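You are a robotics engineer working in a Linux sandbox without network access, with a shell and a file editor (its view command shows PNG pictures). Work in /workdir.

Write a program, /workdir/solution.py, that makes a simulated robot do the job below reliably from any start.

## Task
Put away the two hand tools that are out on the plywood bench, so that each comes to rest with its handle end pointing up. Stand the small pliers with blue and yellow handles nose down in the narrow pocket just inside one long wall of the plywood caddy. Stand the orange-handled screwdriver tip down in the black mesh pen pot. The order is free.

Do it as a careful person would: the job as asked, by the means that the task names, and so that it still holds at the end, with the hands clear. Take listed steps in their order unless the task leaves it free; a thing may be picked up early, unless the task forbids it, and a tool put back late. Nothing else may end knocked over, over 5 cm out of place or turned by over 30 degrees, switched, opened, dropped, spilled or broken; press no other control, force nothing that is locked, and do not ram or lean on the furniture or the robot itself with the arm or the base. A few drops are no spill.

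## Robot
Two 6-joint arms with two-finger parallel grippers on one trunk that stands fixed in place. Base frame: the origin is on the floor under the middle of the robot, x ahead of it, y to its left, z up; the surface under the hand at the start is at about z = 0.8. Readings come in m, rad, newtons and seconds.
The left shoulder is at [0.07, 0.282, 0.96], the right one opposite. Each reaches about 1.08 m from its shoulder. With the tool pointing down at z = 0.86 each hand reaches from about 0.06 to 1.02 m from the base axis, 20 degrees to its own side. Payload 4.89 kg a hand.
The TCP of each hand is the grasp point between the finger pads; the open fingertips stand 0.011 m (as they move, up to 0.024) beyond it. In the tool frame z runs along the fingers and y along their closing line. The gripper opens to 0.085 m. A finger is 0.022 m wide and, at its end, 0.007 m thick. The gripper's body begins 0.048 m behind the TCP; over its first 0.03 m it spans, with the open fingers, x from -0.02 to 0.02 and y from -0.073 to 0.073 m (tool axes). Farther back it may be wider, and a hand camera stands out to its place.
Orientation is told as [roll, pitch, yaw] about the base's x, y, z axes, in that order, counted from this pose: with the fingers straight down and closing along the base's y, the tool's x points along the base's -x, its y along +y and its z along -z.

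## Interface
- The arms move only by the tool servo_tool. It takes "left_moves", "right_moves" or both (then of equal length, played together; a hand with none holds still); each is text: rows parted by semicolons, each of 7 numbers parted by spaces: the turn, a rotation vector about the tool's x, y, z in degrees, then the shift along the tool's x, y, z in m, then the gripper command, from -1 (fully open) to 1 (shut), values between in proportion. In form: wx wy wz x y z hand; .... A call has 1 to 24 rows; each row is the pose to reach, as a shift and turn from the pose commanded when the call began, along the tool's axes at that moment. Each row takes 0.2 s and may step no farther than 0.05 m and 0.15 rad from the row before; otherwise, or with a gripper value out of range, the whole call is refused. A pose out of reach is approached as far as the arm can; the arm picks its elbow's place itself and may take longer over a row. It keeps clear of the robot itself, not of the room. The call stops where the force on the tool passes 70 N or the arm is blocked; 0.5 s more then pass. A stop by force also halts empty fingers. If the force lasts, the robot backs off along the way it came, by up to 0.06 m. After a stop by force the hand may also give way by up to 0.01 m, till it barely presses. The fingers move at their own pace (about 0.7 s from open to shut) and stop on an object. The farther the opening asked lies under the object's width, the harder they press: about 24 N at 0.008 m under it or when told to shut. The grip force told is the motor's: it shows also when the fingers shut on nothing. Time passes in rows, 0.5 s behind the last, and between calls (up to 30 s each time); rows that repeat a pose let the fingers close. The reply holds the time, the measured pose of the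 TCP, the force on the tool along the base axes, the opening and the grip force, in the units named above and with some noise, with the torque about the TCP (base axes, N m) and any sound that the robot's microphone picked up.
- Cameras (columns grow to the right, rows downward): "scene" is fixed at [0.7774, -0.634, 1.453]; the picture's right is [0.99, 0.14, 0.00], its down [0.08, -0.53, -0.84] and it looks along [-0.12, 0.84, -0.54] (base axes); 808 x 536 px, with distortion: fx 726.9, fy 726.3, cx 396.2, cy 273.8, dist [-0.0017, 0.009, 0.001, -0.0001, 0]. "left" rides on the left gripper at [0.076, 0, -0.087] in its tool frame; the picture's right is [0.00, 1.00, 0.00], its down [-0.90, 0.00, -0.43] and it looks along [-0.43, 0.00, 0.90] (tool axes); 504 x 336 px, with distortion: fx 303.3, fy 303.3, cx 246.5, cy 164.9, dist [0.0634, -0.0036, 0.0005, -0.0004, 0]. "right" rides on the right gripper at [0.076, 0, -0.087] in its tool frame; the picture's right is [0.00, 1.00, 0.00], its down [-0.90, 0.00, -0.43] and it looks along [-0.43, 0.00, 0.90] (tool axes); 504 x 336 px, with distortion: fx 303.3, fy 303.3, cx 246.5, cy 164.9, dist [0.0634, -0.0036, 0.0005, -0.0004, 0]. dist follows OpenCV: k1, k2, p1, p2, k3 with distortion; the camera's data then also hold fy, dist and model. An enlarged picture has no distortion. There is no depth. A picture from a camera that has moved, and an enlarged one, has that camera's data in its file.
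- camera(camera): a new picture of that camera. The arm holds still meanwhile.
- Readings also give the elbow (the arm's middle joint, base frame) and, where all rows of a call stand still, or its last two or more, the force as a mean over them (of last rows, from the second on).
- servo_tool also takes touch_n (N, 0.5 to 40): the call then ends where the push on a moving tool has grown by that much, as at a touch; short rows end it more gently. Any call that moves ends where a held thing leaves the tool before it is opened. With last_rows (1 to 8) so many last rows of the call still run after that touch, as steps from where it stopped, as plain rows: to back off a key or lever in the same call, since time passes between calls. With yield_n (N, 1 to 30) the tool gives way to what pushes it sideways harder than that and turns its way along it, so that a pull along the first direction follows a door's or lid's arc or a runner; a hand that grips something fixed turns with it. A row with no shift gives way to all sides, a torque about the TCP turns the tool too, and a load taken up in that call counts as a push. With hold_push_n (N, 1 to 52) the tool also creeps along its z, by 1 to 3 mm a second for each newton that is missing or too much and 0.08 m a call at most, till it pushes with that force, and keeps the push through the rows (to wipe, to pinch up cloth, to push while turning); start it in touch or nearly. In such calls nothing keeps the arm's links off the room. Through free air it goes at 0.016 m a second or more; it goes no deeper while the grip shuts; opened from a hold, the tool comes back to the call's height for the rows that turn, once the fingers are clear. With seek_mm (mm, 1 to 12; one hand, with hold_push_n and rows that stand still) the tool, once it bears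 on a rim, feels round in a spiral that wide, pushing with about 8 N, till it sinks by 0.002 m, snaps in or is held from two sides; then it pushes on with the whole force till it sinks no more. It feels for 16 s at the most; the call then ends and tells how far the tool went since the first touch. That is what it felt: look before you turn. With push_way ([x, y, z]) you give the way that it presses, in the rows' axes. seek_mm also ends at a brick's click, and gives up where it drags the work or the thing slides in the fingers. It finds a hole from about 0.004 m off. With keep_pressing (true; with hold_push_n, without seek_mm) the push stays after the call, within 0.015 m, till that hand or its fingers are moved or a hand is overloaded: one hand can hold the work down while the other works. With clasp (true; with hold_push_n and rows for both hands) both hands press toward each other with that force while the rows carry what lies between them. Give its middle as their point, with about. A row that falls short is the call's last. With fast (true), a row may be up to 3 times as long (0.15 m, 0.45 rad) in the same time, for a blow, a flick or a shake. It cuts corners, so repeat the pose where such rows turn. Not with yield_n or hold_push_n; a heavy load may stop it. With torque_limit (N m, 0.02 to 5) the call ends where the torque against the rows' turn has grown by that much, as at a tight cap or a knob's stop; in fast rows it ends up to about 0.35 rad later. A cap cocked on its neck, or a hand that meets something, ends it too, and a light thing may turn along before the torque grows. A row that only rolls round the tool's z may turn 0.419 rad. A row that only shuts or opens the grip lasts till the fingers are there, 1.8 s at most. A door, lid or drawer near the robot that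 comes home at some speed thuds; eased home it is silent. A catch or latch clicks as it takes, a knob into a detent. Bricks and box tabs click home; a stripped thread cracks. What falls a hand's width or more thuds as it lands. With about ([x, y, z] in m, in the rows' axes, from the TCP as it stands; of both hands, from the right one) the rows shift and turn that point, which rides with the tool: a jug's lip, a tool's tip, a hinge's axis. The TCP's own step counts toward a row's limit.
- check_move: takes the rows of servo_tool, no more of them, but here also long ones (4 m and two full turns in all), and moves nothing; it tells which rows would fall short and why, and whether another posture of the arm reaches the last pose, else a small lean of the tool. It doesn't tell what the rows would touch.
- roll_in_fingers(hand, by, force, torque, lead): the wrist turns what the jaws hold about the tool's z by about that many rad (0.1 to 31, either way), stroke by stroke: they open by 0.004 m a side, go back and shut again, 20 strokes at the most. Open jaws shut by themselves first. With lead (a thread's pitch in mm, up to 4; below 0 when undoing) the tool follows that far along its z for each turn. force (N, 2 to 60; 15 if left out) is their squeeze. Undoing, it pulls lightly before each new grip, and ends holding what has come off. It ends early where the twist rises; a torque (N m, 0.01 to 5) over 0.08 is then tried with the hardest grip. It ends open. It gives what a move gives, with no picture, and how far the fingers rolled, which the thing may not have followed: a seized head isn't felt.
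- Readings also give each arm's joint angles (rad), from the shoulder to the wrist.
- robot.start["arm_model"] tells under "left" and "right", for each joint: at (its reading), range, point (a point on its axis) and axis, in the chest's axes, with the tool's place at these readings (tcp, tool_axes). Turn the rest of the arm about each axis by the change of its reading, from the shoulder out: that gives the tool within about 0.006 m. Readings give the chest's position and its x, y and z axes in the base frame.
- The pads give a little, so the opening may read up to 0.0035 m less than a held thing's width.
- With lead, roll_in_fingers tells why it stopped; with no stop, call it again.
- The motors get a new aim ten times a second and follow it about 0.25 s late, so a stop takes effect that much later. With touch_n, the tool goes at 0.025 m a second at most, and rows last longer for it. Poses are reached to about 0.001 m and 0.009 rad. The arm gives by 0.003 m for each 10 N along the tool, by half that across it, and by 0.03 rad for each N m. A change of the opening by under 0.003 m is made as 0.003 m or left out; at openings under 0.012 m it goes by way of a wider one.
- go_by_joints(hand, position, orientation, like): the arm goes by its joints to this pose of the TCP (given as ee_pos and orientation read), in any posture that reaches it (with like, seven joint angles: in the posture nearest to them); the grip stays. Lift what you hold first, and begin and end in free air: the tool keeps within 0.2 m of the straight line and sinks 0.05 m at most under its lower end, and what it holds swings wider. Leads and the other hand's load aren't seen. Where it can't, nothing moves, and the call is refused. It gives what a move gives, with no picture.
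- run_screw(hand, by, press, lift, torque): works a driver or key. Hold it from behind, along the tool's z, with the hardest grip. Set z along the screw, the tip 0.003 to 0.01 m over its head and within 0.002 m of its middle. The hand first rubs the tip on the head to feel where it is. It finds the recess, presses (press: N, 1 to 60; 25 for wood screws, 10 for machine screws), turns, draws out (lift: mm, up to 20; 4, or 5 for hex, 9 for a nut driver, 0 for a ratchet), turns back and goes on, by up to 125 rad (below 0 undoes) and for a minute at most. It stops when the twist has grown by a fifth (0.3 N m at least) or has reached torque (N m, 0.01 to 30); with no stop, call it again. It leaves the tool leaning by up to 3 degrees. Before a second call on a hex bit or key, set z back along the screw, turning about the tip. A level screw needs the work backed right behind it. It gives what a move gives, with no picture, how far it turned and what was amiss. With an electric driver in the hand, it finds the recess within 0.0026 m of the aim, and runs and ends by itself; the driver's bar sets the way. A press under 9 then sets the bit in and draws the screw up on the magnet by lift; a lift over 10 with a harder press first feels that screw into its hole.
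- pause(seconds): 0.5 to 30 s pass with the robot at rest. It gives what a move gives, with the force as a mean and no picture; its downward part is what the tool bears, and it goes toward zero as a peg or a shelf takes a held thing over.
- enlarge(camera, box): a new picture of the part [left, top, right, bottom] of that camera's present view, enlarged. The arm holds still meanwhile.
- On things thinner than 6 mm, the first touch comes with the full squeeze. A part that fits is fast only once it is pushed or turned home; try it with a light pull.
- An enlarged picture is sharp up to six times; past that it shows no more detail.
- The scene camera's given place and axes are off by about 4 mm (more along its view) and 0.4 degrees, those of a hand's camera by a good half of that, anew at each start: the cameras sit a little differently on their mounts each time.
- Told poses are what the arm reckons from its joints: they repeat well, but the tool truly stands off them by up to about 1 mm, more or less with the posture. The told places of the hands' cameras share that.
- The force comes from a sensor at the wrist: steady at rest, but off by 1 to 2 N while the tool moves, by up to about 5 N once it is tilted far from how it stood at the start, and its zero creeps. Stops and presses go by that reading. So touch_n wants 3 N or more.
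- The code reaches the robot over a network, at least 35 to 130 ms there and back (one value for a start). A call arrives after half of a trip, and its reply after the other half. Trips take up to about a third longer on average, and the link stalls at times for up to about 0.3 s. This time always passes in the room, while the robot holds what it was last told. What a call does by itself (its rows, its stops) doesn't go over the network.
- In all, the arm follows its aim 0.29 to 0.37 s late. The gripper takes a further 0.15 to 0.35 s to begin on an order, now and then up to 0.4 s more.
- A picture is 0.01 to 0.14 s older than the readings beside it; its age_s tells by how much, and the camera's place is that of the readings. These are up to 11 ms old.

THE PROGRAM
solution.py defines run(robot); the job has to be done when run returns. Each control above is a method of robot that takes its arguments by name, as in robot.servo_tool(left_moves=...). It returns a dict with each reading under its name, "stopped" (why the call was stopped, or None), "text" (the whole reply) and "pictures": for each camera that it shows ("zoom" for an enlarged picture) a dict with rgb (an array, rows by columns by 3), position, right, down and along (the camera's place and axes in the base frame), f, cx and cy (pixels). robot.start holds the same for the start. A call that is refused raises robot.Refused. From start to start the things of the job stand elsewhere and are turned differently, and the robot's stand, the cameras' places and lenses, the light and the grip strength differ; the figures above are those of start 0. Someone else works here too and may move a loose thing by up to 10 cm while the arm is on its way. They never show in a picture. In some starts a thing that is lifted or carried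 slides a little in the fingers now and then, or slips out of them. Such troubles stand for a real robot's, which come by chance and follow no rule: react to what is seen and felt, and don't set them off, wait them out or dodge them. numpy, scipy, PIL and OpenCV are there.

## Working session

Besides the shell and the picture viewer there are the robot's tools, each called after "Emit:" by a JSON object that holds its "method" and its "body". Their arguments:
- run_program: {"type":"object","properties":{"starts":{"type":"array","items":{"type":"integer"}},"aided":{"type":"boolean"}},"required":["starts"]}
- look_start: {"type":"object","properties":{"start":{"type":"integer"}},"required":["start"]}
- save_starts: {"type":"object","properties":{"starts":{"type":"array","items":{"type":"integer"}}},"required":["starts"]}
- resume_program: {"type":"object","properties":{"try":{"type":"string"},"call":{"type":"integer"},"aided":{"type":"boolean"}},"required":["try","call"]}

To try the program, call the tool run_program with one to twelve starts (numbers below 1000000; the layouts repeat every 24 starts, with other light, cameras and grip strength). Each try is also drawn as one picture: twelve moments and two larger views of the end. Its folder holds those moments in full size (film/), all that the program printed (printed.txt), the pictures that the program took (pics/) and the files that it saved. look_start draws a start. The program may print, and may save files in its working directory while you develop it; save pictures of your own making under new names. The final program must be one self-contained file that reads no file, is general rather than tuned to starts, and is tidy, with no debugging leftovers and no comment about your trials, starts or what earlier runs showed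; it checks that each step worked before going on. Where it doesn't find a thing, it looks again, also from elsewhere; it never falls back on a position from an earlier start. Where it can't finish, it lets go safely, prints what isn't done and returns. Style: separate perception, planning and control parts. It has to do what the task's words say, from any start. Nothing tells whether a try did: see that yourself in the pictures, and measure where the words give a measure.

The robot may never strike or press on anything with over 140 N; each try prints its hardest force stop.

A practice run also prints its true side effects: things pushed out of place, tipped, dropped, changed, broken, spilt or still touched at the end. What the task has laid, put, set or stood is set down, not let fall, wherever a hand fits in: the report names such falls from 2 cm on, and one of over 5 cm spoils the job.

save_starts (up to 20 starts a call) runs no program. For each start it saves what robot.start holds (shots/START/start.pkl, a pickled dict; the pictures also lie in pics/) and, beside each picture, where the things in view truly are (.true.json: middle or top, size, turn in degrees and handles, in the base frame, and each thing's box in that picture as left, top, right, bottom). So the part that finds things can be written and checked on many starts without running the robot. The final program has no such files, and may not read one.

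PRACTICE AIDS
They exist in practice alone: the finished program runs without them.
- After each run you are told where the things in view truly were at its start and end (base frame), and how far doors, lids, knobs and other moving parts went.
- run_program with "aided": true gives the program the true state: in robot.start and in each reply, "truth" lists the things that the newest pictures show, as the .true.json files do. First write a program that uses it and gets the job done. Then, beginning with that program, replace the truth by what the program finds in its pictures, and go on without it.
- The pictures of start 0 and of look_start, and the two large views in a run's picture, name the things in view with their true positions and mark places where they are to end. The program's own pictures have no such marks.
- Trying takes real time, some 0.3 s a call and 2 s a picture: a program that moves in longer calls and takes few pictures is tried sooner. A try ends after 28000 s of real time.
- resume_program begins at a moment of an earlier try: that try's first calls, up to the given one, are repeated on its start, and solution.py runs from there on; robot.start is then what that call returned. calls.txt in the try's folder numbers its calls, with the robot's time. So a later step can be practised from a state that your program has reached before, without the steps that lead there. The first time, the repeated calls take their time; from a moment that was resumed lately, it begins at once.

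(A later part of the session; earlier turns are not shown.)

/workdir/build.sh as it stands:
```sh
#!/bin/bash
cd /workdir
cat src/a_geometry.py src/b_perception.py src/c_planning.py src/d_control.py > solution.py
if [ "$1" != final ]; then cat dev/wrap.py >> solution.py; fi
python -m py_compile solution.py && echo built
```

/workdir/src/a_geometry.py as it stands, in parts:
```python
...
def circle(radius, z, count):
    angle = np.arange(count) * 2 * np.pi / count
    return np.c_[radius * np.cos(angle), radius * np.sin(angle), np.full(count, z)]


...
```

View /workdir/runs/021_start90/film.png

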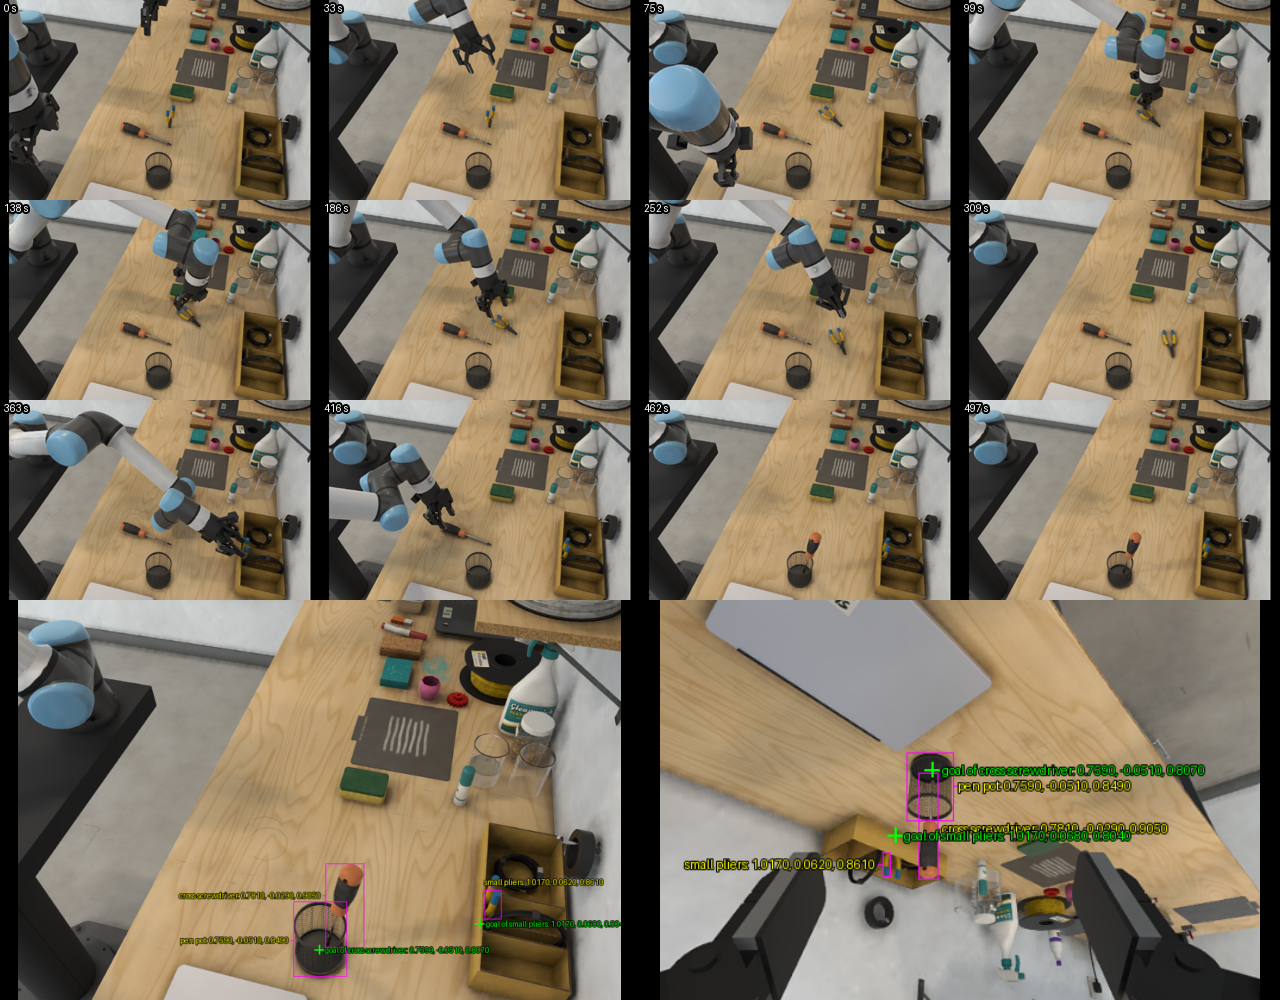

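Emit:
{"method": "run_program", "body": {"starts": [95,96,97,98,99,100,101,102,103,104,105,106]}}

```text
start 95: the program ran to its end; ended at 167 s after 86 calls; force stops 0; side effects: none; picture: runs/022_start95/film.png
truly, at the start (base frame, m): small pliers middle [0.514, 0.044, 0.856], turned 28.0 degrees; front pocket of the caddy top [0.967, 0.018, 0.804], turned -90.0 degrees; cross screwdriver middle [0.708, 0.128, 0.815], turned 3.0 degrees; pen pot middle [0.746, -0.019, 0.849], turned 52.0 degrees; sponge middle [0.71, 0.28, 0.816]; pliers handle middle [0.494, 0.033, 0.872], turned to 0.0 degrees (shut 0.0, open 28.0); used print sheet middle [0.768, 0.475, 0.801], turned -90.0 degrees; laptop lid middle [0.604, -0.337, 0.813], turned to -0.0 degrees (shut 0.0, open 125.0); laptop middle [0.604, -0.337, 0.805], turned -90.0 degrees; full white filament spool middle [0.97, 0.37, 1.273], turned -90.0 degrees; glue stick middle [0.91, 0.3, 0.848], turned -90.0 degrees
truly, at the end (base frame, m): small pliers middle [0.967, 0.012, 0.861], turned -90.0 degrees; front pocket of the caddy top [0.967, 0.018, 0.804], turned -90.0 degrees; cross screwdriver middle [0.773, 0.008, 0.905], turned -131.0 degrees; pen pot middle [0.75, -0.014, 0.849], turned 49.0 degrees; laptop lid middle [0.604, -0.337, 0.813], turned to -0.0 degrees (shut 0.0, open 125.0); laptop middle [0.604, -0.337, 0.805], turned -90.0 degrees
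truly, parts that move: pliers handle turns from 0 (shut) to 28 (open) degrees: 0 at the start, 0 to 0 on the way, 0 at the end; laptop lid turns from 0 (shut) to 125 (open) degrees: -0 at the start, -0 to -0 on the way, -0 at the end
Done: the pliers in the caddy.
Done: the screwdriver in the pen pot.

start 96: the program ran to its end; ended at 169 s after 88 calls; force stops 0; side effects: none; picture: runs/022_start96/film.png
truly, at the start (base frame, m): small pliers middle [0.79, 0.05, 0.856], turned -95.0 degrees; front pocket of the caddy top [0.967, 0.068, 0.804], turned -90.0 degrees; cross screwdriver middle [0.616, 0.2, 0.815], turned -178.0 degrees; pen pot middle [0.866, -0.002, 0.849], turned -77.0 degrees; laptop lid middle [0.604, -0.286, 0.813], turned to -0.0 degrees (shut 0.0, open 125.0); sponge middle [0.71, 0.33, 0.816]; laptop middle [0.604, -0.286, 0.805], turned -90.0 degrees
truly, at the end (base frame, m): small pliers middle [0.967, 0.062, 0.861], turned -94.0 degrees; cross screwdriver middle [0.904, 0.006, 0.905], turned -167.0 degrees; pen pot middle [0.874, 0.0, 0.849], turned -77.0 degrees; laptop lid middle [0.604, -0.286, 0.813], turned to -0.0 degrees (shut 0.0, open 125.0); laptop middle [0.604, -0.286, 0.805], turned -90.0 degrees
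truly, parts that move: laptop lid turns from 0 (shut) to 125 (open) degrees: -0 at the start, -0 to -0 on the way, -0 at the end; pliers handle turns from 0 (shut) to 28 (open) degrees: 0 at the start, 0 to 0 on the way, 0 at the end
Done: the pliers in the caddy.
Done: the screwdriver in the pen pot.

start 97: the program ran to its end; ended at 207 s after 106 calls; force stops 0; side effects: none; picture: runs/022_start97/film.png
truly, at the start (base frame, m): small pliers middle [0.853, -0.092, 0.856], turned -11.0 degrees; front pocket of the caddy top [1.017, 0.068, 0.804], turned -90.0 degrees; cross screwdriver middle [0.904, 0.272, 0.815], turned -93.0 degrees; pen pot middle [0.752, -0.015, 0.849], turned 33.0 degrees; laptop lid middle [0.654, -0.287, 0.813], turned to -0.0 degrees (shut 0.0, open 125.0); laptop middle [0.654, -0.287, 0.805], turned -90.0 degrees; sponge middle [0.76, 0.33, 0.816]
truly, at the end (base frame, m): small pliers middle [1.017, 0.079, 0.859], turned 90.0 degrees; front pocket of the caddy top [1.017, 0.068, 0.804], turned -90.0 degrees; cross screwdriver middle [0.79, -0.01, 0.905], turned -170.0 degrees; pen pot middle [0.76, -0.015, 0.849], turned 37.0 degrees
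truly, parts that move: laptop lid turns from 0 (shut) to 125 (open) degrees: -0 at the start, -0 to -0 on the way, -0 at the end; pliers handle turns from 0 (shut) to 28 (open) degrees: 0 at the start, 0 to 0 on the way, 0 at the end
the screwdriver is not where it was seen before
Done: the pliers in the caddy.
Done: the screwdriver in the pen pot.

start 98: the program ran to its end; ended at 171 s after 87 calls; force stops 0; side effects: none; picture: runs/022_start98/film.png
truly, at the start (base frame, m): small pliers middle [0.689, -0.119, 0.856], turned 101.0 degrees; front pocket of the caddy top [0.917, 0.018, 0.804], turned -90.0 degrees; cross screwdriver middle [0.745, 0.036, 0.815], turned 63.0 degrees; pen pot middle [0.791, -0.134, 0.849], turned 97.0 degrees; pliers handle middle [0.694, -0.141, 0.872], turned to 0.0 degrees (shut 0.0, open 28.0); laptop lid middle [0.554, -0.337, 0.813], turned to -0.0 degrees (shut 0.0, open 125.0); laptop middle [0.554, -0.337, 0.805], turned -90.0 degrees; sponge middle [0.66, 0.28, 0.816]
truly, at the end (base frame, m): small pliers middle [0.917, 0.029, 0.859], turned 90.0 degrees; front pocket of the caddy top [0.917, 0.018, 0.804], turned -90.0 degrees; cross screwdriver middle [0.817, -0.165, 0.906], turned 118.0 degrees; pen pot middle [0.797, -0.141, 0.849], turned 100.0 degrees; laptop lid middle [0.554, -0.337, 0.813], turned to -0.0 degrees (shut 0.0, open 125.0); laptop middle [0.554, -0.337, 0.805], turned -90.0 degrees
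truly, parts that move: pliers handle turns from 0 (shut) to 28 (open) degrees: 0 at the start, 0 to 0 on the way, 0 at the end; laptop lid turns from 0 (shut) to 125 (open) degrees: -0 at the start, -0 to -0 on the way, -0 at the end
Done: the pliers in the caddy.
Done: the screwdriver in the pen pot.

start 99: the program ran to its end; ended at 164 s after 86 calls; force stops 0; side effects: none; picture: runs/022_start99/film.png
truly, at the start (base frame, m): small pliers middle [0.52, -0.036, 0.856], turned 57.0 degrees; front pocket of the caddy top [0.917, 0.068, 0.804], turned -90.0 degrees; cross screwdriver middle [0.779, 0.221, 0.815], turned -10.0 degrees; pen pot middle [0.607, 0.049, 0.849], turned -157.0 degrees; pliers handle middle [0.508, -0.055, 0.872], turned to 0.0 degrees (shut 0.0, open 28.0); laptop lid middle [0.554, -0.287, 0.813], turned to -0.0 degrees (shut 0.0, open 125.0); sponge middle [0.66, 0.33, 0.816]; full white filament spool middle [0.92, 0.42, 1.273], turned -90.0 degrees
truly, at the end (base frame, m): small pliers middle [0.917, 0.079, 0.859], turned 90.0 degrees; front pocket of the caddy top [0.917, 0.068, 0.804], turned -90.0 degrees; cross screwdriver middle [0.574, 0.064, 0.905], turned -22.0 degrees; pen pot middle [0.602, 0.052, 0.849], turned -156.0 degrees; laptop lid middle [0.554, -0.287, 0.813], turned to -0.0 degrees (shut 0.0, open 125.0); laptop middle [0.554, -0.287, 0.805], turned -90.0 degrees
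truly, parts that move: pliers handle turns from 0 (shut) to 28 (open) degrees: 0 at the start, 0 to 0 on the way, 0 at the end; laptop lid turns from 0 (shut) to 125 (open) degrees: -0 at the start, -0 to -0 on the way, -0 at the end
Done: the pliers in the caddy.
Done: the screwdriver in the pen pot.

start 100: the program ran to its end; ended at 335 s after 169 calls; force stops 0; side effects: none; picture: runs/022_start100/film.png
truly, at the start (base frame, m): small pliers middle [0.457, 0.075, 0.856], turned 153.0 degrees; front pocket of the caddy top [0.917, 0.018, 0.804], turned -90.0 degrees; cross screwdriver middle [0.823, 0.035, 0.815], turned 81.0 degrees; pen pot middle [0.728, -0.112, 0.849], turned 100.0 degrees; pliers handle middle [0.477, 0.065, 0.872], turned to 0.0 degrees (shut 0.0, open 28.0); laptop lid middle [0.554, -0.337, 0.813], turned to -0.0 degrees (shut 0.0, open 125.0); sponge middle [0.66, 0.28, 0.816]; full white filament spool middle [0.92, 0.37, 1.273], turned -90.0 degrees
truly, at the end (base frame, m): small pliers middle [0.917, 0.012, 0.861], turned -90.0 degrees; front pocket of the caddy top [0.917, 0.018, 0.804], turned -90.0 degrees; cross screwdriver middle [0.689, -0.075, 0.904], turned -120.0 degrees; pen pot middle [0.67, -0.108, 0.849], turned 99.0 degrees; laptop lid middle [0.554, -0.337, 0.813], turned to -0.0 degrees (shut 0.0, open 125.0); laptop middle [0.554, -0.337, 0.805], turned -90.0 degrees
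truly, parts that move: pliers handle turns from 0 (shut) to 28 (open) degrees: 0 at the start, 0 to 0 on the way, 0 at the end; laptop lid turns from 0 (shut) to 125 (open) degrees: -0 at the start, -0 to -0 on the way, -0 at the end
the right hand's move ended early: stopped in row 6 (right hand): the held thing left the tool; the commanded pose is now the measured one
the screwdriver is no longer held as it was gripped
Done: the pliers in the caddy.
Done: the screwdriver in the pen pot.

start 101: the program ran to its end; ended at 175 s after 87 calls; force stops 0; side effects: none; picture: runs/022_start101/film.png
truly, at the start (base frame, m): small pliers middle [0.679, -0.186, 0.856], turned -57.0 degrees; front pocket of the caddy top [1.017, -0.032, 0.804], turned -90.0 degrees; cross screwdriver middle [0.826, -0.01, 0.815], turned 145.0 degrees; pen pot middle [0.914, -0.151, 0.849], turned -73.0 degrees; pliers handle middle [0.667, -0.168, 0.872], turned to 0.0 degrees (shut 0.0, open 28.0); laptop lid middle [0.654, -0.386, 0.813], turned to -0.0 degrees (shut 0.0, open 125.0); laptop middle [0.654, -0.386, 0.805], turned -90.0 degrees
truly, at the end (base frame, m): small pliers middle [1.016, -0.04, 0.861], turned -90.0 degrees; front pocket of the caddy top [1.017, -0.033, 0.804], turned -90.0 degrees; cross screwdriver middle [0.948, -0.172, 0.906], turned 151.0 degrees; pen pot middle [0.922, -0.156, 0.849], turned -69.0 degrees
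truly, parts that move: pliers handle turns from 0 (shut) to 28 (open) degrees: 0 at the start, 0 to 0 on the way, 0 at the end; laptop lid turns from 0 (shut) to 125 (open) degrees: -0 at the start, -0 to -0 on the way, -0 at the end
Done: the pliers in the caddy.
Done: the screwdriver in the pen pot.

start 102: the program ran to its end; ended at 201 s after 98 calls; force stops 0; side effects: none; picture: runs/022_start102/film.png
truly, at the start (base frame, m): small pliers middle [0.774, -0.062, 0.856], turned 134.0 degrees; front pocket of the caddy top [0.917, 0.018, 0.804], turned -90.0 degrees; cross screwdriver middle [0.564, 0.064, 0.815], turned 12.0 degrees; pen pot middle [0.825, 0.045, 0.849], turned 73.0 degrees; sponge middle [0.66, 0.28, 0.816]; laptop lid middle [0.554, -0.337, 0.813], turned to -0.0 degrees (shut 0.0, open 125.0); laptop middle [0.554, -0.337, 0.805], turned -90.0 degrees; full white filament spool middle [0.92, 0.37, 1.273], turned -90.0 degrees
truly, at the end (base frame, m): small pliers middle [0.918, 0.029, 0.859], turned 90.0 degrees; front pocket of the caddy top [0.917, 0.018, 0.804], turned -90.0 degrees; cross screwdriver middle [0.854, 0.02, 0.905], turned 147.0 degrees; pen pot middle [0.829, 0.039, 0.849], turned 79.0 degrees; laptop lid middle [0.554, -0.337, 0.813], turned to -0.0 degrees (shut 0.0, open 125.0); laptop middle [0.554, -0.337, 0.805], turned -90.0 degrees
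truly, parts that move: laptop lid turns from 0 (shut) to 125 (open) degrees: -0 at the start, -0 to -0 on the way, -0 at the end; pliers handle turns from 0 (shut) to 28 (open) degrees: 0 at the start, 0 to 0 on the way, 0 at the end
Done: the pliers in the caddy.
Done: the screwdriver in the pen pot.

start 103: the program ran to its end; ended at 263 s after 133 calls; force stops 0; side effects: none; picture: runs/022_start103/film.png
truly, at the start (base frame, m): small pliers middle [0.645, -0.101, 0.856], turned -138.0 degrees; front pocket of the caddy top [0.967, -0.032, 0.804], turned -90.0 degrees; cross screwdriver middle [0.648, -0.038, 0.815], turned 3.0 degrees; pen pot middle [0.81, -0.201, 0.849], turned -109.0 degrees; laptop lid middle [0.604, -0.387, 0.813], turned to -0.0 degrees (shut 0.0, open 125.0); laptop middle [0.604, -0.387, 0.805], turned -90.0 degrees; pliers handle middle [0.662, -0.086, 0.872], turned to 0.0 degrees (shut 0.0, open 28.0); sponge middle [0.71, 0.23, 0.816]
truly, at the end (base frame, m): small pliers middle [0.919, -0.049, 0.806], turned -178.0 degrees; front pocket of the caddy top [0.968, -0.032, 0.804], turned -90.0 degrees; cross screwdriver middle [0.828, -0.231, 0.905], turned 121.0 degrees; pen pot middle [0.812, -0.205, 0.849], turned -110.0 degrees; laptop lid middle [0.604, -0.387, 0.813], turned to -0.0 degrees (shut 0.0, open 125.0); laptop middle [0.604, -0.387, 0.805], turned -90.0 degrees
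truly, parts that move: laptop lid turns from 0 (shut) to 125 (open) degrees: -0 at the start, -0 to -0 on the way, -0 at the end; pliers handle turns from 0 (shut) to 28 (open) degrees: 0 at the start, 0 to 0 on the way, 0 at the end
the right hand's move ended early: stopped in row 6 (right hand): the held thing left the tool; the commanded pose is now the measured one
the left hand's move ended early: stopped in row 13 (left hand): the held thing left the tool; the commanded pose is now the measured one
NOT done: the pliers in the caddy.
Done: the screwdriver in the pen pot.

start 104: the program ran to its end; ended at 233 s after 121 calls; force stops 0; side effects: none; picture: runs/022_start104/film.png
truly, at the start (base frame, m): small pliers middle [0.549, 0.009, 0.856], turned -65.0 degrees; front pocket of the caddy top [0.917, 0.018, 0.804], turned -90.0 degrees; cross screwdriver middle [0.538, 0.201, 0.815], turned 7.0 degrees; pen pot middle [0.835, -0.085, 0.849], turned 173.0 degrees; full white filament spool middle [0.92, 0.37, 1.273], turned -90.0 degrees; sponge middle [0.66, 0.28, 0.816]; laptop lid middle [0.554, -0.337, 0.813], turned to -0.0 degrees (shut 0.0, open 125.0); laptop middle [0.554, -0.337, 0.805], turned -90.0 degrees; pliers handle middle [0.539, 0.029, 0.872], turned to 0.0 degrees (shut 0.0, open 28.0); glue stick middle [0.86, 0.3, 0.848], turned -90.0 degrees; used print sheet middle [0.718, 0.475, 0.801], turned -90.0 degrees; beaker of water middle [0.9, 0.385, 0.847], turned -90.0 degrees; spray cleaner trigger middle [0.943, 0.56, 1.025], turned to -0.0 degrees (shut 0.0, open 20.0)
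truly, at the end (base frame, m): small pliers middle [0.918, 0.012, 0.861], turned -90.0 degrees; front pocket of the caddy top [0.917, 0.018, 0.804], turned -90.0 degrees; cross screwdriver middle [0.868, -0.067, 0.905], turned -169.0 degrees; pen pot middle [0.84, -0.084, 0.849], turned 177.0 degrees; laptop lid middle [0.554, -0.337, 0.813], turned to -0.0 degrees (shut 0.0, open 125.0); laptop middle [0.554, -0.337, 0.805], turned -90.0 degrees
truly, parts that move: laptop lid turns from 0 (shut) to 125 (open) degrees: -0 at the start, -0 to -0 on the way, -0 at the end; pliers handle turns from 0 (shut) to 28 (open) degrees: 0 at the start, 0 to 0 on the way, 0 at the end; spray cleaner trigger turns from 0 (shut) to 20 (open) degrees: -0 at the start, -0 to -0 on the way, -0 at the end
the right hand's move ended early: stopped in row 17 (right hand): the held thing left the tool; the commanded pose is now the measured one
Done: the pliers in the caddy.
Done: the screwdriver in the pen pot.

start 105: the program ran to its end; ended at 310 s after 157 calls; force stops 0; side effects: none; picture: runs/022_start105/film.png
truly, at the start (base frame, m): small pliers middle [0.561, 0.011, 0.856], turned -100.0 degrees; front pocket of the caddy top [0.917, 0.018, 0.804], turned -90.0 degrees; cross screwdriver middle [0.782, 0.087, 0.815], turned -78.0 degrees; pen pot middle [0.528, -0.072, 0.849], turned -169.0 degrees; pliers handle middle [0.565, 0.033, 0.872], turned to 0.0 degrees (shut 0.0, open 28.0); sponge middle [0.66, 0.28, 0.816]
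truly, at the end (base frame, m): small pliers middle [0.917, 0.012, 0.861], turned -91.0 degrees; front pocket of the caddy top [0.917, 0.018, 0.804], turned -90.0 degrees; cross screwdriver middle [0.488, -0.072, 0.906], turned 1.0 degrees; pen pot middle [0.519, -0.072, 0.849], turned -171.0 degrees; laptop lid middle [0.554, -0.337, 0.813], turned to -0.0 degrees (shut 0.0, open 125.0); laptop middle [0.554, -0.337, 0.805], turned -90.0 degrees
truly, parts that move: pliers handle turns from 0 (shut) to 28 (open) degrees: 0 at the start, 0 to 0 on the way, 0 at the end; laptop lid turns from 0 (shut) to 125 (open) degrees: -0 at the start, -0 to -0 on the way, -0 at the end; spray cleaner trigger turns from 0 (shut) to 20 (open) degrees: -0 at the start, -0 to -0 on the way, -0 at the end
the left hand's move ended early: stopped in row 6 (left hand): the held thing left the tool; the commanded pose is now the measured one
the screwdriver is not where it was seen before
the screwdriver is not where it was seen before
Done: the pliers in the caddy.
Done: the screwdriver in the pen pot.

start 106: the program ran to its end; ended at 188 s after 91 calls; force stops 0; side effects: none; picture: runs/022_start106/film.png
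truly, at the start (base frame, m): small pliers middle [0.693, -0.024, 0.856], turned -168.0 degrees; front pocket of the caddy top [0.967, 0.018, 0.804], turned -90.0 degrees; cross screwdriver middle [0.712, 0.118, 0.815], turned 28.0 degrees; pen pot middle [0.698, -0.11, 0.849], turned 5.0 degrees; laptop lid middle [0.604, -0.337, 0.813], turned to -0.0 degrees (shut 0.0, open 125.0); laptop middle [0.604, -0.337, 0.805], turned -90.0 degrees; sponge middle [0.71, 0.28, 0.816]; pliers handle middle [0.715, -0.019, 0.872], turned to 0.0 degrees (shut 0.0, open 28.0)
truly, at the end (base frame, m): small pliers middle [0.966, 0.012, 0.861], turned -90.0 degrees; front pocket of the caddy top [0.967, 0.018, 0.804], turned -90.0 degrees; cross screwdriver middle [0.715, -0.143, 0.905], turned 115.0 degrees; pen pot middle [0.702, -0.115, 0.849], turned 2.0 degrees; laptop lid middle [0.604, -0.337, 0.813], turned to -0.0 degrees (shut 0.0, open 125.0); laptop middle [0.604, -0.337, 0.805], turned -90.0 degrees
truly, parts that move: laptop lid turns from 0 (shut) to 125 (open) degrees: -0 at the start, -0 to -0 on the way, -0 at the end; pliers handle turns from 0 (shut) to 28 (open) degrees: 0 at the start, 0 to 0 on the way, 0 at the end
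Done: the pliers in the caddy.
Done: the screwdriver in the pen pot.
```

View /workdir/runs/022_start103/film.png

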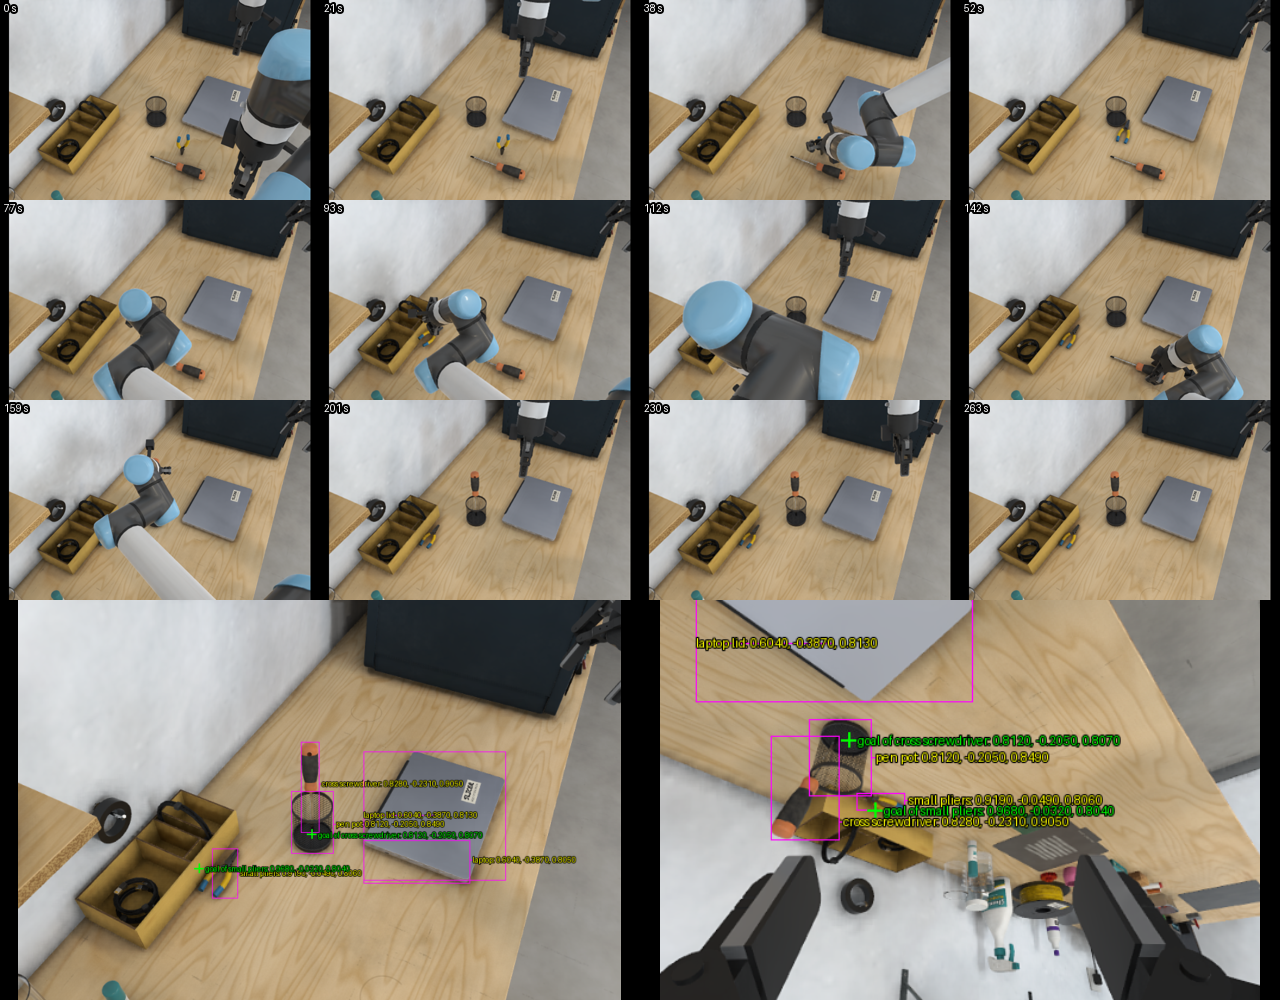

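View /workdir/runs/022_start100/film.png

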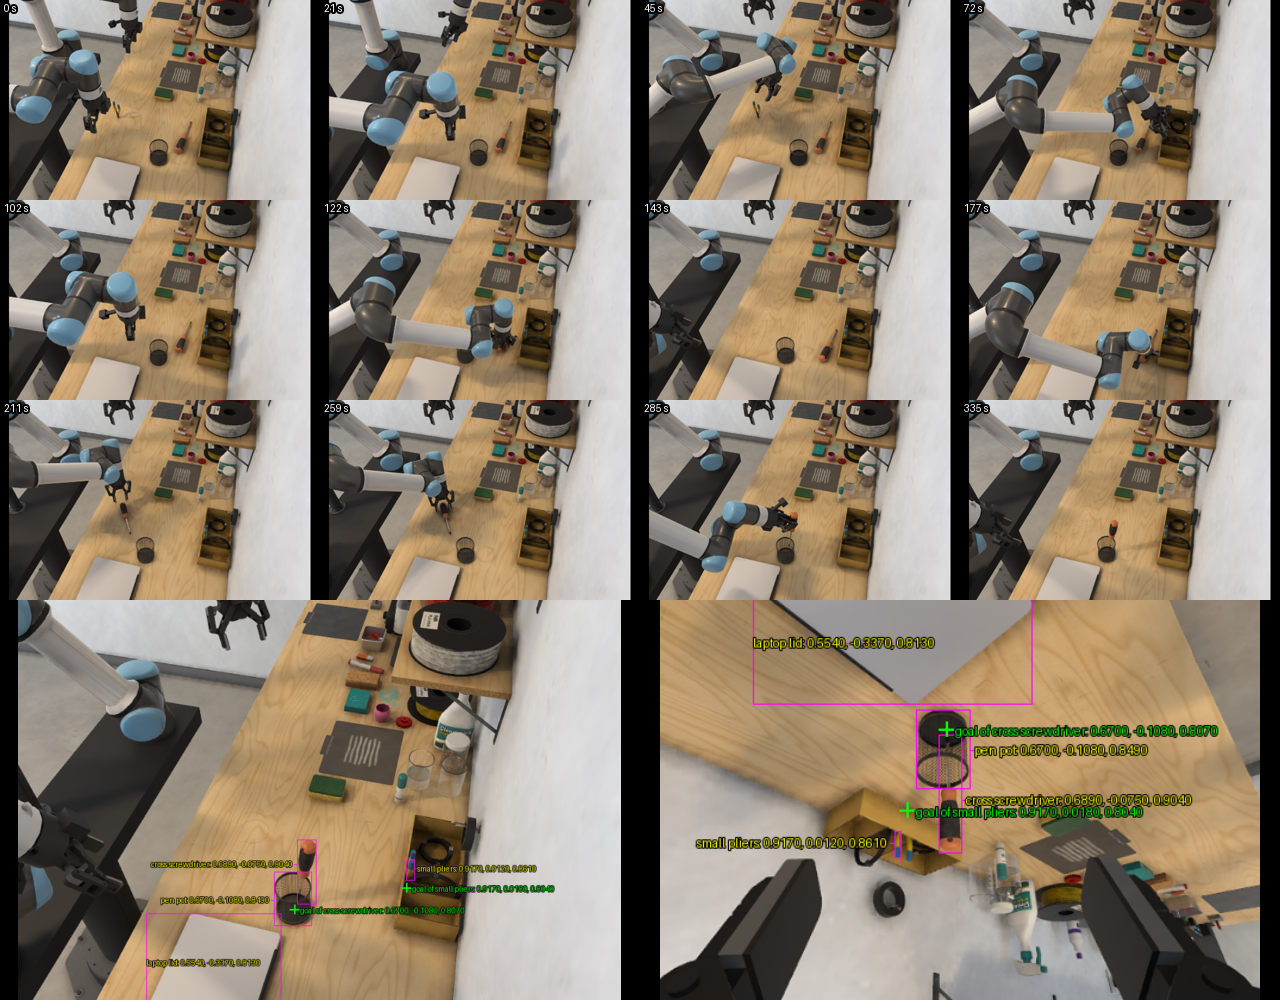

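```bash
cd /workdir && cp solution.py dev/final_v4.py && awk '{printf "%s:%s:%s ", $1,$2,substr($4,1,3)}' runs/022_start103/calls.txt; echo; cat dev/t5.py dev/t6.py dev/t7.py; ls dev/states | head -50
```

```text
1:3.1:ser 2:6.1:ser 3:6.2:cam 4:6.3:cam 5:6.4:cam 6:9.6:ser 7:12.8:ser 8:12.9:cam 9:13.0:cam 10:21.0:ser 11:24.2:ser 12:26.9:ser 13:31.6:ser 14:31.7:cam 15:31.8:cam 16:31.9:cam 17:33.7:ser 18:37.6:ser 19:37.7:cam 20:37.8:cam 21:37.9:cam 22:40.3:ser 23:41.9:ser 24:43.5:pau 25:45.1:pau 26:49.9:ser 27:51.8:ser 28:51.9:cam 29:52.0:cam 30:52.1:cam 31:55.4:ser 32:58.5:ser 33:58.6:cam 34:58.7:cam 35:66.3:ser 36:69.5:ser 37:71.6:ser 38:77.1:ser 39:78.9:ser 40:79.0:cam 41:79.1:cam 42:79.2:cam 43:80.8:ser 44:84.7:ser 45:84.8:cam 46:84.9:cam 47:85.1:cam 48:87.5:ser 49:89.5:ser 50:89.6:cam 51:92.9:ser 52:94.5:pau 53:96.0:pau 54:101.7:ser 55:103.2:ser 56:104.9:ser 57:105.0:cam 58:105.1:cam 59:105.2:cam 60:108.5:ser 61:111.6:ser 62:111.7:cam 63:111.8:cam 64:120.7:ser 65:123.9:ser 66:130.2:ser 67:135.3:ser 68:135.4:cam 69:135.5:cam 70:135.6:cam 71:137.3:ser 72:141.3:ser 73:141.3:cam 74:141.5:cam 75:141.6:cam 76:144.1:ser 77:146.0:ser 78:146.1:cam 79:151.4:ser 80:151.5:cam 81:151.6:cam 82:151.7:cam 83:156.1:ser 84:156.2:cam 85:156.3:cam 86:156.4:cam 87:158.5:ser 88:158.6:cam 89:158.7:cam 90:158.8:cam 91:165.3:ser 92:170.5:ser 93:172.1:pau 94:173.4:ser 95:175.8:ser 96:181.4:ser 97:183.9:ser 98:185.2:ser 99:185.3:cam 100:185.4:cam 101:185.5:cam 102:188.7:ser 103:191.9:ser 104:192.0:cam 105:192.1:cam 106:200.9:ser 107:204.1:ser 108:205.0:cam 109:205.1:cam 110:205.2:cam 111:208.4:ser 112:211.6:ser 113:211.7:cam 114:211.8:cam 115:218.8:ser 116:221.1:ser 117:221.2:cam 118:221.3:cam 119:230.3:ser 120:233.1:ser 121:233.8:cam 122:234.0:cam 123:234.1:cam 124:237.3:ser 125:240.5:ser 126:240.6:cam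 127:240.7:cam 128:248.2:ser 129:250.6:ser 130:250.7:cam 131:250.8:cam 132:259.8:ser 133:262.6:ser 
exec(open('/workdir/dev/rec.py').read())
ims=[]
for d in sys.argv[1:]:
    name,k=d.split(':');r=Rec(name);S=r.surveys();L=S[int(k)][:5];V=[r.view(i) for i in L]
    j=r.job(L[-1]);j.poses={t:f.pose for t,f in find_all(V).items()};b=BenchMap([v for v in V if v.cam!='scene'],j.poses);j.bench=b
    pickle.dump(({t.name:p for t,p in j.poses.items()},b.__dict__,L[-1]),open(f'/workdir/dev/states/{name}_{k}.pkl','wb'))
    print(d,len(j.poses),flush=True)
    im=topview(j,name=None,size=450)
    k_=450/1.1;yy,xx=np.mgrid[:450,:450];P=np.dstack([1.25-yy/k_,0.55-xx/k_]);room=b.room(P)
    im=np.where((im==255).all(-1,keepdims=True),np.uint8(np.where(room<0,150,200+np.clip(room/0.12,0,1)*55))[...,None],im).copy()
    cv2.putText(im,d,(4,14),0,0.45,(0,0,255),1);ims.append(im)
cv2.imwrite('/workdir/dev/m1.png',montage(ims,3))
exec(open('/workdir/dev/rec.py').read())
TH={t.name:t for t in APPEARANCES}
def getjob(key):
    name=key.rsplit('_',1)[0];r=Rec(name);P,b,i=pickle.load(open(f'/workdir/dev/states/{key}.pkl','rb'))
    j=r.job(r.surveys()[0][0]);j.poses={TH[n]:p for n,p in P.items()};j.bench=BenchMap.__new__(BenchMap);j.bench.__dict__=b
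    j.wall=j.poses[CADDY]@shift(CADDY_X[1]*X);return j
def describe(j,tool,ims=None):
    t=time.time();tg=seats(tool,j.poses[tool.home]);kind='direct';gr=handle_grips(tool,j.poses[tool]);p=j.choose_pick(tool,gr,tg)
    if p is None: tg=spare_places(tool,j.bench);kind='spare ';p=j.choose_pick(tool,[*gr,*narrow_grips(tool,j.poses[tool])],tg)
    if p is None: print('  ',tool.name,'NONE',flush=True);return None
    t1=time.time()-t;held=p.grip.held;G=inverse(held);sp=j.space(p.hand,tool);lifted=pick_poses(p.pose,p.grip)[-1]
    t=time.time();n,path=plan_carry(sp,lifted,p.grip,tg);t2=time.time()-t
    o=f"   {tool.name[:6]} {kind} {p.hand:5s} sl {np.arccos(-G[2,2])/DEG:3.0f} roll {np.degrees(np.arctan2(G[1,2],G[0,2])):.0f} top {int(G[2,0]>0)} z {G[2,3]:.3f} op {p.grip.opening:.3f} c {p.cost:.1f} free {pick_clearance(sp,p.pose,p.grip)*1000:.0f} ({t1:.0f}s)"
    if path is None: print(o,'NO CARRY',flush=True);return False
    q=sp.arm.postures(path);m=transform(path,middle_of(tool,held)[None])[:,0]
    t=time.time();on=tg.poses[n]@G;back,ok=plan_route(sp.beside(moved_spheres(tg.poses[n],tool.spheres)),shift(way_back(tool,on))@on,viewing_pose(sp.arm,VIEWPOINTS[0]),hand_spheres(p.grip.width+tool.release))
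    print(o,f"gap {sp.gaps(q,p.grip.spheres()).min()*1000:.0f} zmax {m[:,2].max():.2f} back {ok}",flush=True)
    if ims is not None: ims.append(topview(j,[with_radius(m[::3],0.002)]+[moved_spheres(P@held,tool.spheres[::3]) for P in path[::28]],None,400))
    return True
if __name__=='__main__':
    ims=[]
    for key in sys.argv[1:]:
        j=getjob(key);print(key)
        for tool in TOOLS:
            if tool in j.poses and not stands_in_home(tool,j.poses[tool],j.poses[tool.home]): describe(j,tool,ims)
    cv2.imwrite('/workdir/dev/m1.png',montage(ims,4))
src=open('/workdir/dev/t6.py').read();exec(src[:src.index("if __name__")])
rng=np.random.default_rng(int(sys.argv[1]));keys=sorted(k[:-4] for k in os.listdir('/workdir/dev/states'))
for n in range(int(sys.argv[2])):
    key=keys[rng.integers(len(keys))];j=getjob(key);tool=TOOLS[rng.integers(2)]
    if tool is SCREWDRIVER: j.poses[PLIERS]=seats(PLIERS,j.poses[CADDY]).poses[0]
    up=tool is PLIERS and rng.random()<0.3
    while True:
        P=shift([rng.uniform(0.35,1.0),rng.uniform(-0.3,0.35),0.8])@turn(Z,rng.uniform(0,7))@(np.eye(4) if up else tool.lying)
        S=moved_spheres(P,tool.spheres)
        if j.bench.room(S[:,:3]).min()>0.0 and j.space('left',tool).distance(S[None,:,:3],S[:,3]).min()>0.003: break
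    j.poses[tool]=P;print(key[4:],'up' if up else 'ly',P[:2,3].round(2),round(np.degrees(np.arctan2(P[1,2],P[0,2]))),end='');describe(j,tool)
014_start26_0.pkl
014_start30_0.pkl
014_start32_0.pkl
014_start34_0.pkl
014_start36_0.pkl
014_start37_0.pkl
014_start38_0.pkl
014_start40_0.pkl
014_start41_0.pkl
014_start42_0.pkl
014_start44_0.pkl
014_start47_0.pkl
015_start48_0.pkl
015_start49_0.pkl
015_start50_0.pkl
015_start51_0.pkl
015_start52_-1.pkl
015_start52_0.pkl
015_start53_0.pkl
015_start54_0.pkl
015_start55_0.pkl
015_start56_0.pkl
015_start57_-1.pkl
015_start57_0.pkl
015_start58_0.pkl
018_start59_1.pkl
018_start66_2.pkl
018_start70_-1.pkl
```

```bash
cd /workdir/runs/022_start100 && awk '$1>=44 && $1<=80 {printf "%s:%s:%s ", $1,$2,substr($4,1,3)}' calls.txt; python - <<'E'
import cv2,numpy as np,json,glob
def crop(n,pt,half=0.14,size=300):
    j=json.load(open(f'pics/{n}.json'));im=cv2.imread(f'pics/{n}.png')
    A=np.array([j['right'],j['down'],j['along']]);P=lambda p:(lambda l:j['f']*l[:2]/l[2]+[j['cx'],j['cy']])(A@(np.array(p)-j['position']));l=A@(np.array(pt)-j['position']);px=P(pt);k=j['f']*half/l[2];s=size/(2*k)
    o=cv2.warpAffine(im,np.array([[s,0,size/2-s*px[0]],[0,s,size/2-s*px[1]]]),(size,size),flags=cv2.INTER_CUBIC)
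    q=(P((0.728,-0.112,0.8))-px)*s+size/2;cv2.circle(o,(int(q[0]),int(q[1])),3,(0,255,0),-1)
    cv2.putText(o,n,(3,14),0,0.5,(0,0,255),1);return o
names=sorted(f[5:-4] for f in glob.glob('pics/*.png'));print(names)
sel=[n for n in names if 46<=int(n[:3])<=88 and ('scene' in n or 'left' in n)]
ims=[crop(n,(0.72,-0.1,0.88),0.2) for n in sel][:12]
while len(ims)%4: ims.append(ims[0]*0)
cv2.imwrite('/workdir/dev/m1.png',np.vstack([np.hstack(ims[i:i+4]) for i in range(0,len(ims),4)]))
E
cd /workdir && ./build.sh
```

```text
44:85.5:cam 45:88.8:ser 46:92.0:ser 47:92.2:cam 48:92.3:cam 49:101.9:ser 50:105.2:ser 51:108.9:ser 52:114.5:ser 53:115.9:ser 54:116.0:cam 55:116.2:cam 56:116.3:cam 57:118.4:ser 58:122.4:ser 59:122.5:cam 60:122.6:cam 61:122.8:cam 62:125.4:ser 63:127.5:ser 64:127.6:cam 65:129.5:ser 66:131.1:pau 67:132.7:pau 68:135.2:ser 69:140.4:ser 70:142.4:ser 71:142.6:cam 72:142.7:cam 73:142.8:cam 74:146.2:ser 75:149.4:ser 76:149.5:cam 77:149.7:cam 78:158.6:ser 79:161.9:ser 80:165.2:ser ['000_left', '000_right', '000_scene', '004_left', '005_right', '006_scene', '010_left', '011_right', '015_left', '016_right', '024_right', '025_left', '026_scene', '030_right', '031_left', '032_scene', '035_right', '038_right', '040_right', '043_right', '053_left', '054_right', '055_scene', '059_left', '060_right', '069_right', '070_left', '071_scene', '074_right', '076_left', '077_scene', '080_right', '089_left', '090_right', '091_scene', '094_left', '095_right', '102_right', '103_left', '104_scene', '107_right', '108_left', '109_scene', '112_right', '115_right', '116_left', '117_scene', '135_left', '136_right', '137_scene', '140_left', '141_right', '149_right', '150_left', '151_scene', '154_right', '155_left', '156_scene', '159_right', '161_right', '162_left', '163_scene', '165_right',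 '166_left', '167_scene', '170_right', '171_left', '172_scene', '174_right', '175_left', '176_scene', '187_left', '188_right', '189_scene', '192_left', '193_right']
built
```

View /workdir/dev/m1.png

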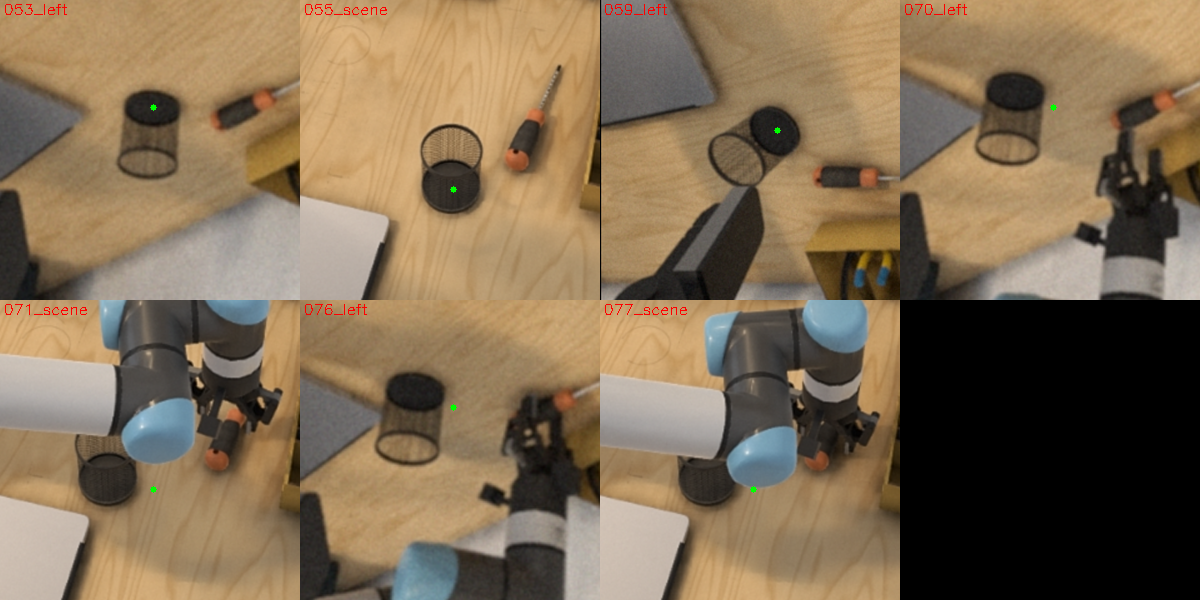

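Emit:
{"method": "resume_program", "body": {"try": "022_start103", "call": 56, "aided": true}}

```text
start 103: the program ran to its end; ended at 395 s after 143 calls; force stops 0; side effects: none; picture: runs/023_start103/film.png
truly, at the start (base frame, m): small pliers middle [0.645, -0.101, 0.856], turned -138.0 degrees; front pocket of the caddy top [0.967, -0.032, 0.804], turned -90.0 degrees; cross screwdriver middle [0.648, -0.038, 0.815], turned 3.0 degrees; pen pot middle [0.81, -0.201, 0.849], turned -109.0 degrees; laptop lid middle [0.604, -0.387, 0.813], turned to -0.0 degrees (shut 0.0, open 125.0); laptop middle [0.604, -0.387, 0.805], turned -90.0 degrees; pliers handle middle [0.662, -0.086, 0.872], turned to 0.0 degrees (shut 0.0, open 28.0); sponge middle [0.71, 0.23, 0.816]
truly, at the end (base frame, m): small pliers middle [0.919, -0.049, 0.806], turned -178.0 degrees; front pocket of the caddy top [0.968, -0.032, 0.804], turned -90.0 degrees; cross screwdriver middle [0.818, -0.241, 0.904], turned 134.0 degrees; pen pot middle [0.811, -0.206, 0.849], turned -106.0 degrees; laptop lid middle [0.604, -0.387, 0.813], turned to -0.0 degrees (shut 0.0, open 125.0); laptop middle [0.604, -0.387, 0.805], turned -90.0 degrees
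truly, parts that move: laptop lid turns from 0 (shut) to 125 (open) degrees: -0 at the start, -0 to -0 on the way, -0 at the end; pliers handle turns from 0 (shut) to 28 (open) degrees: 0 at the start, 0 to 0 on the way, 0 at the end
the left hand's move ended early: it fell short of its goal
the screwdriver is not where it was seen before
NOT done: the pliers in the caddy.
Done: the screwdriver in the pen pot.
```

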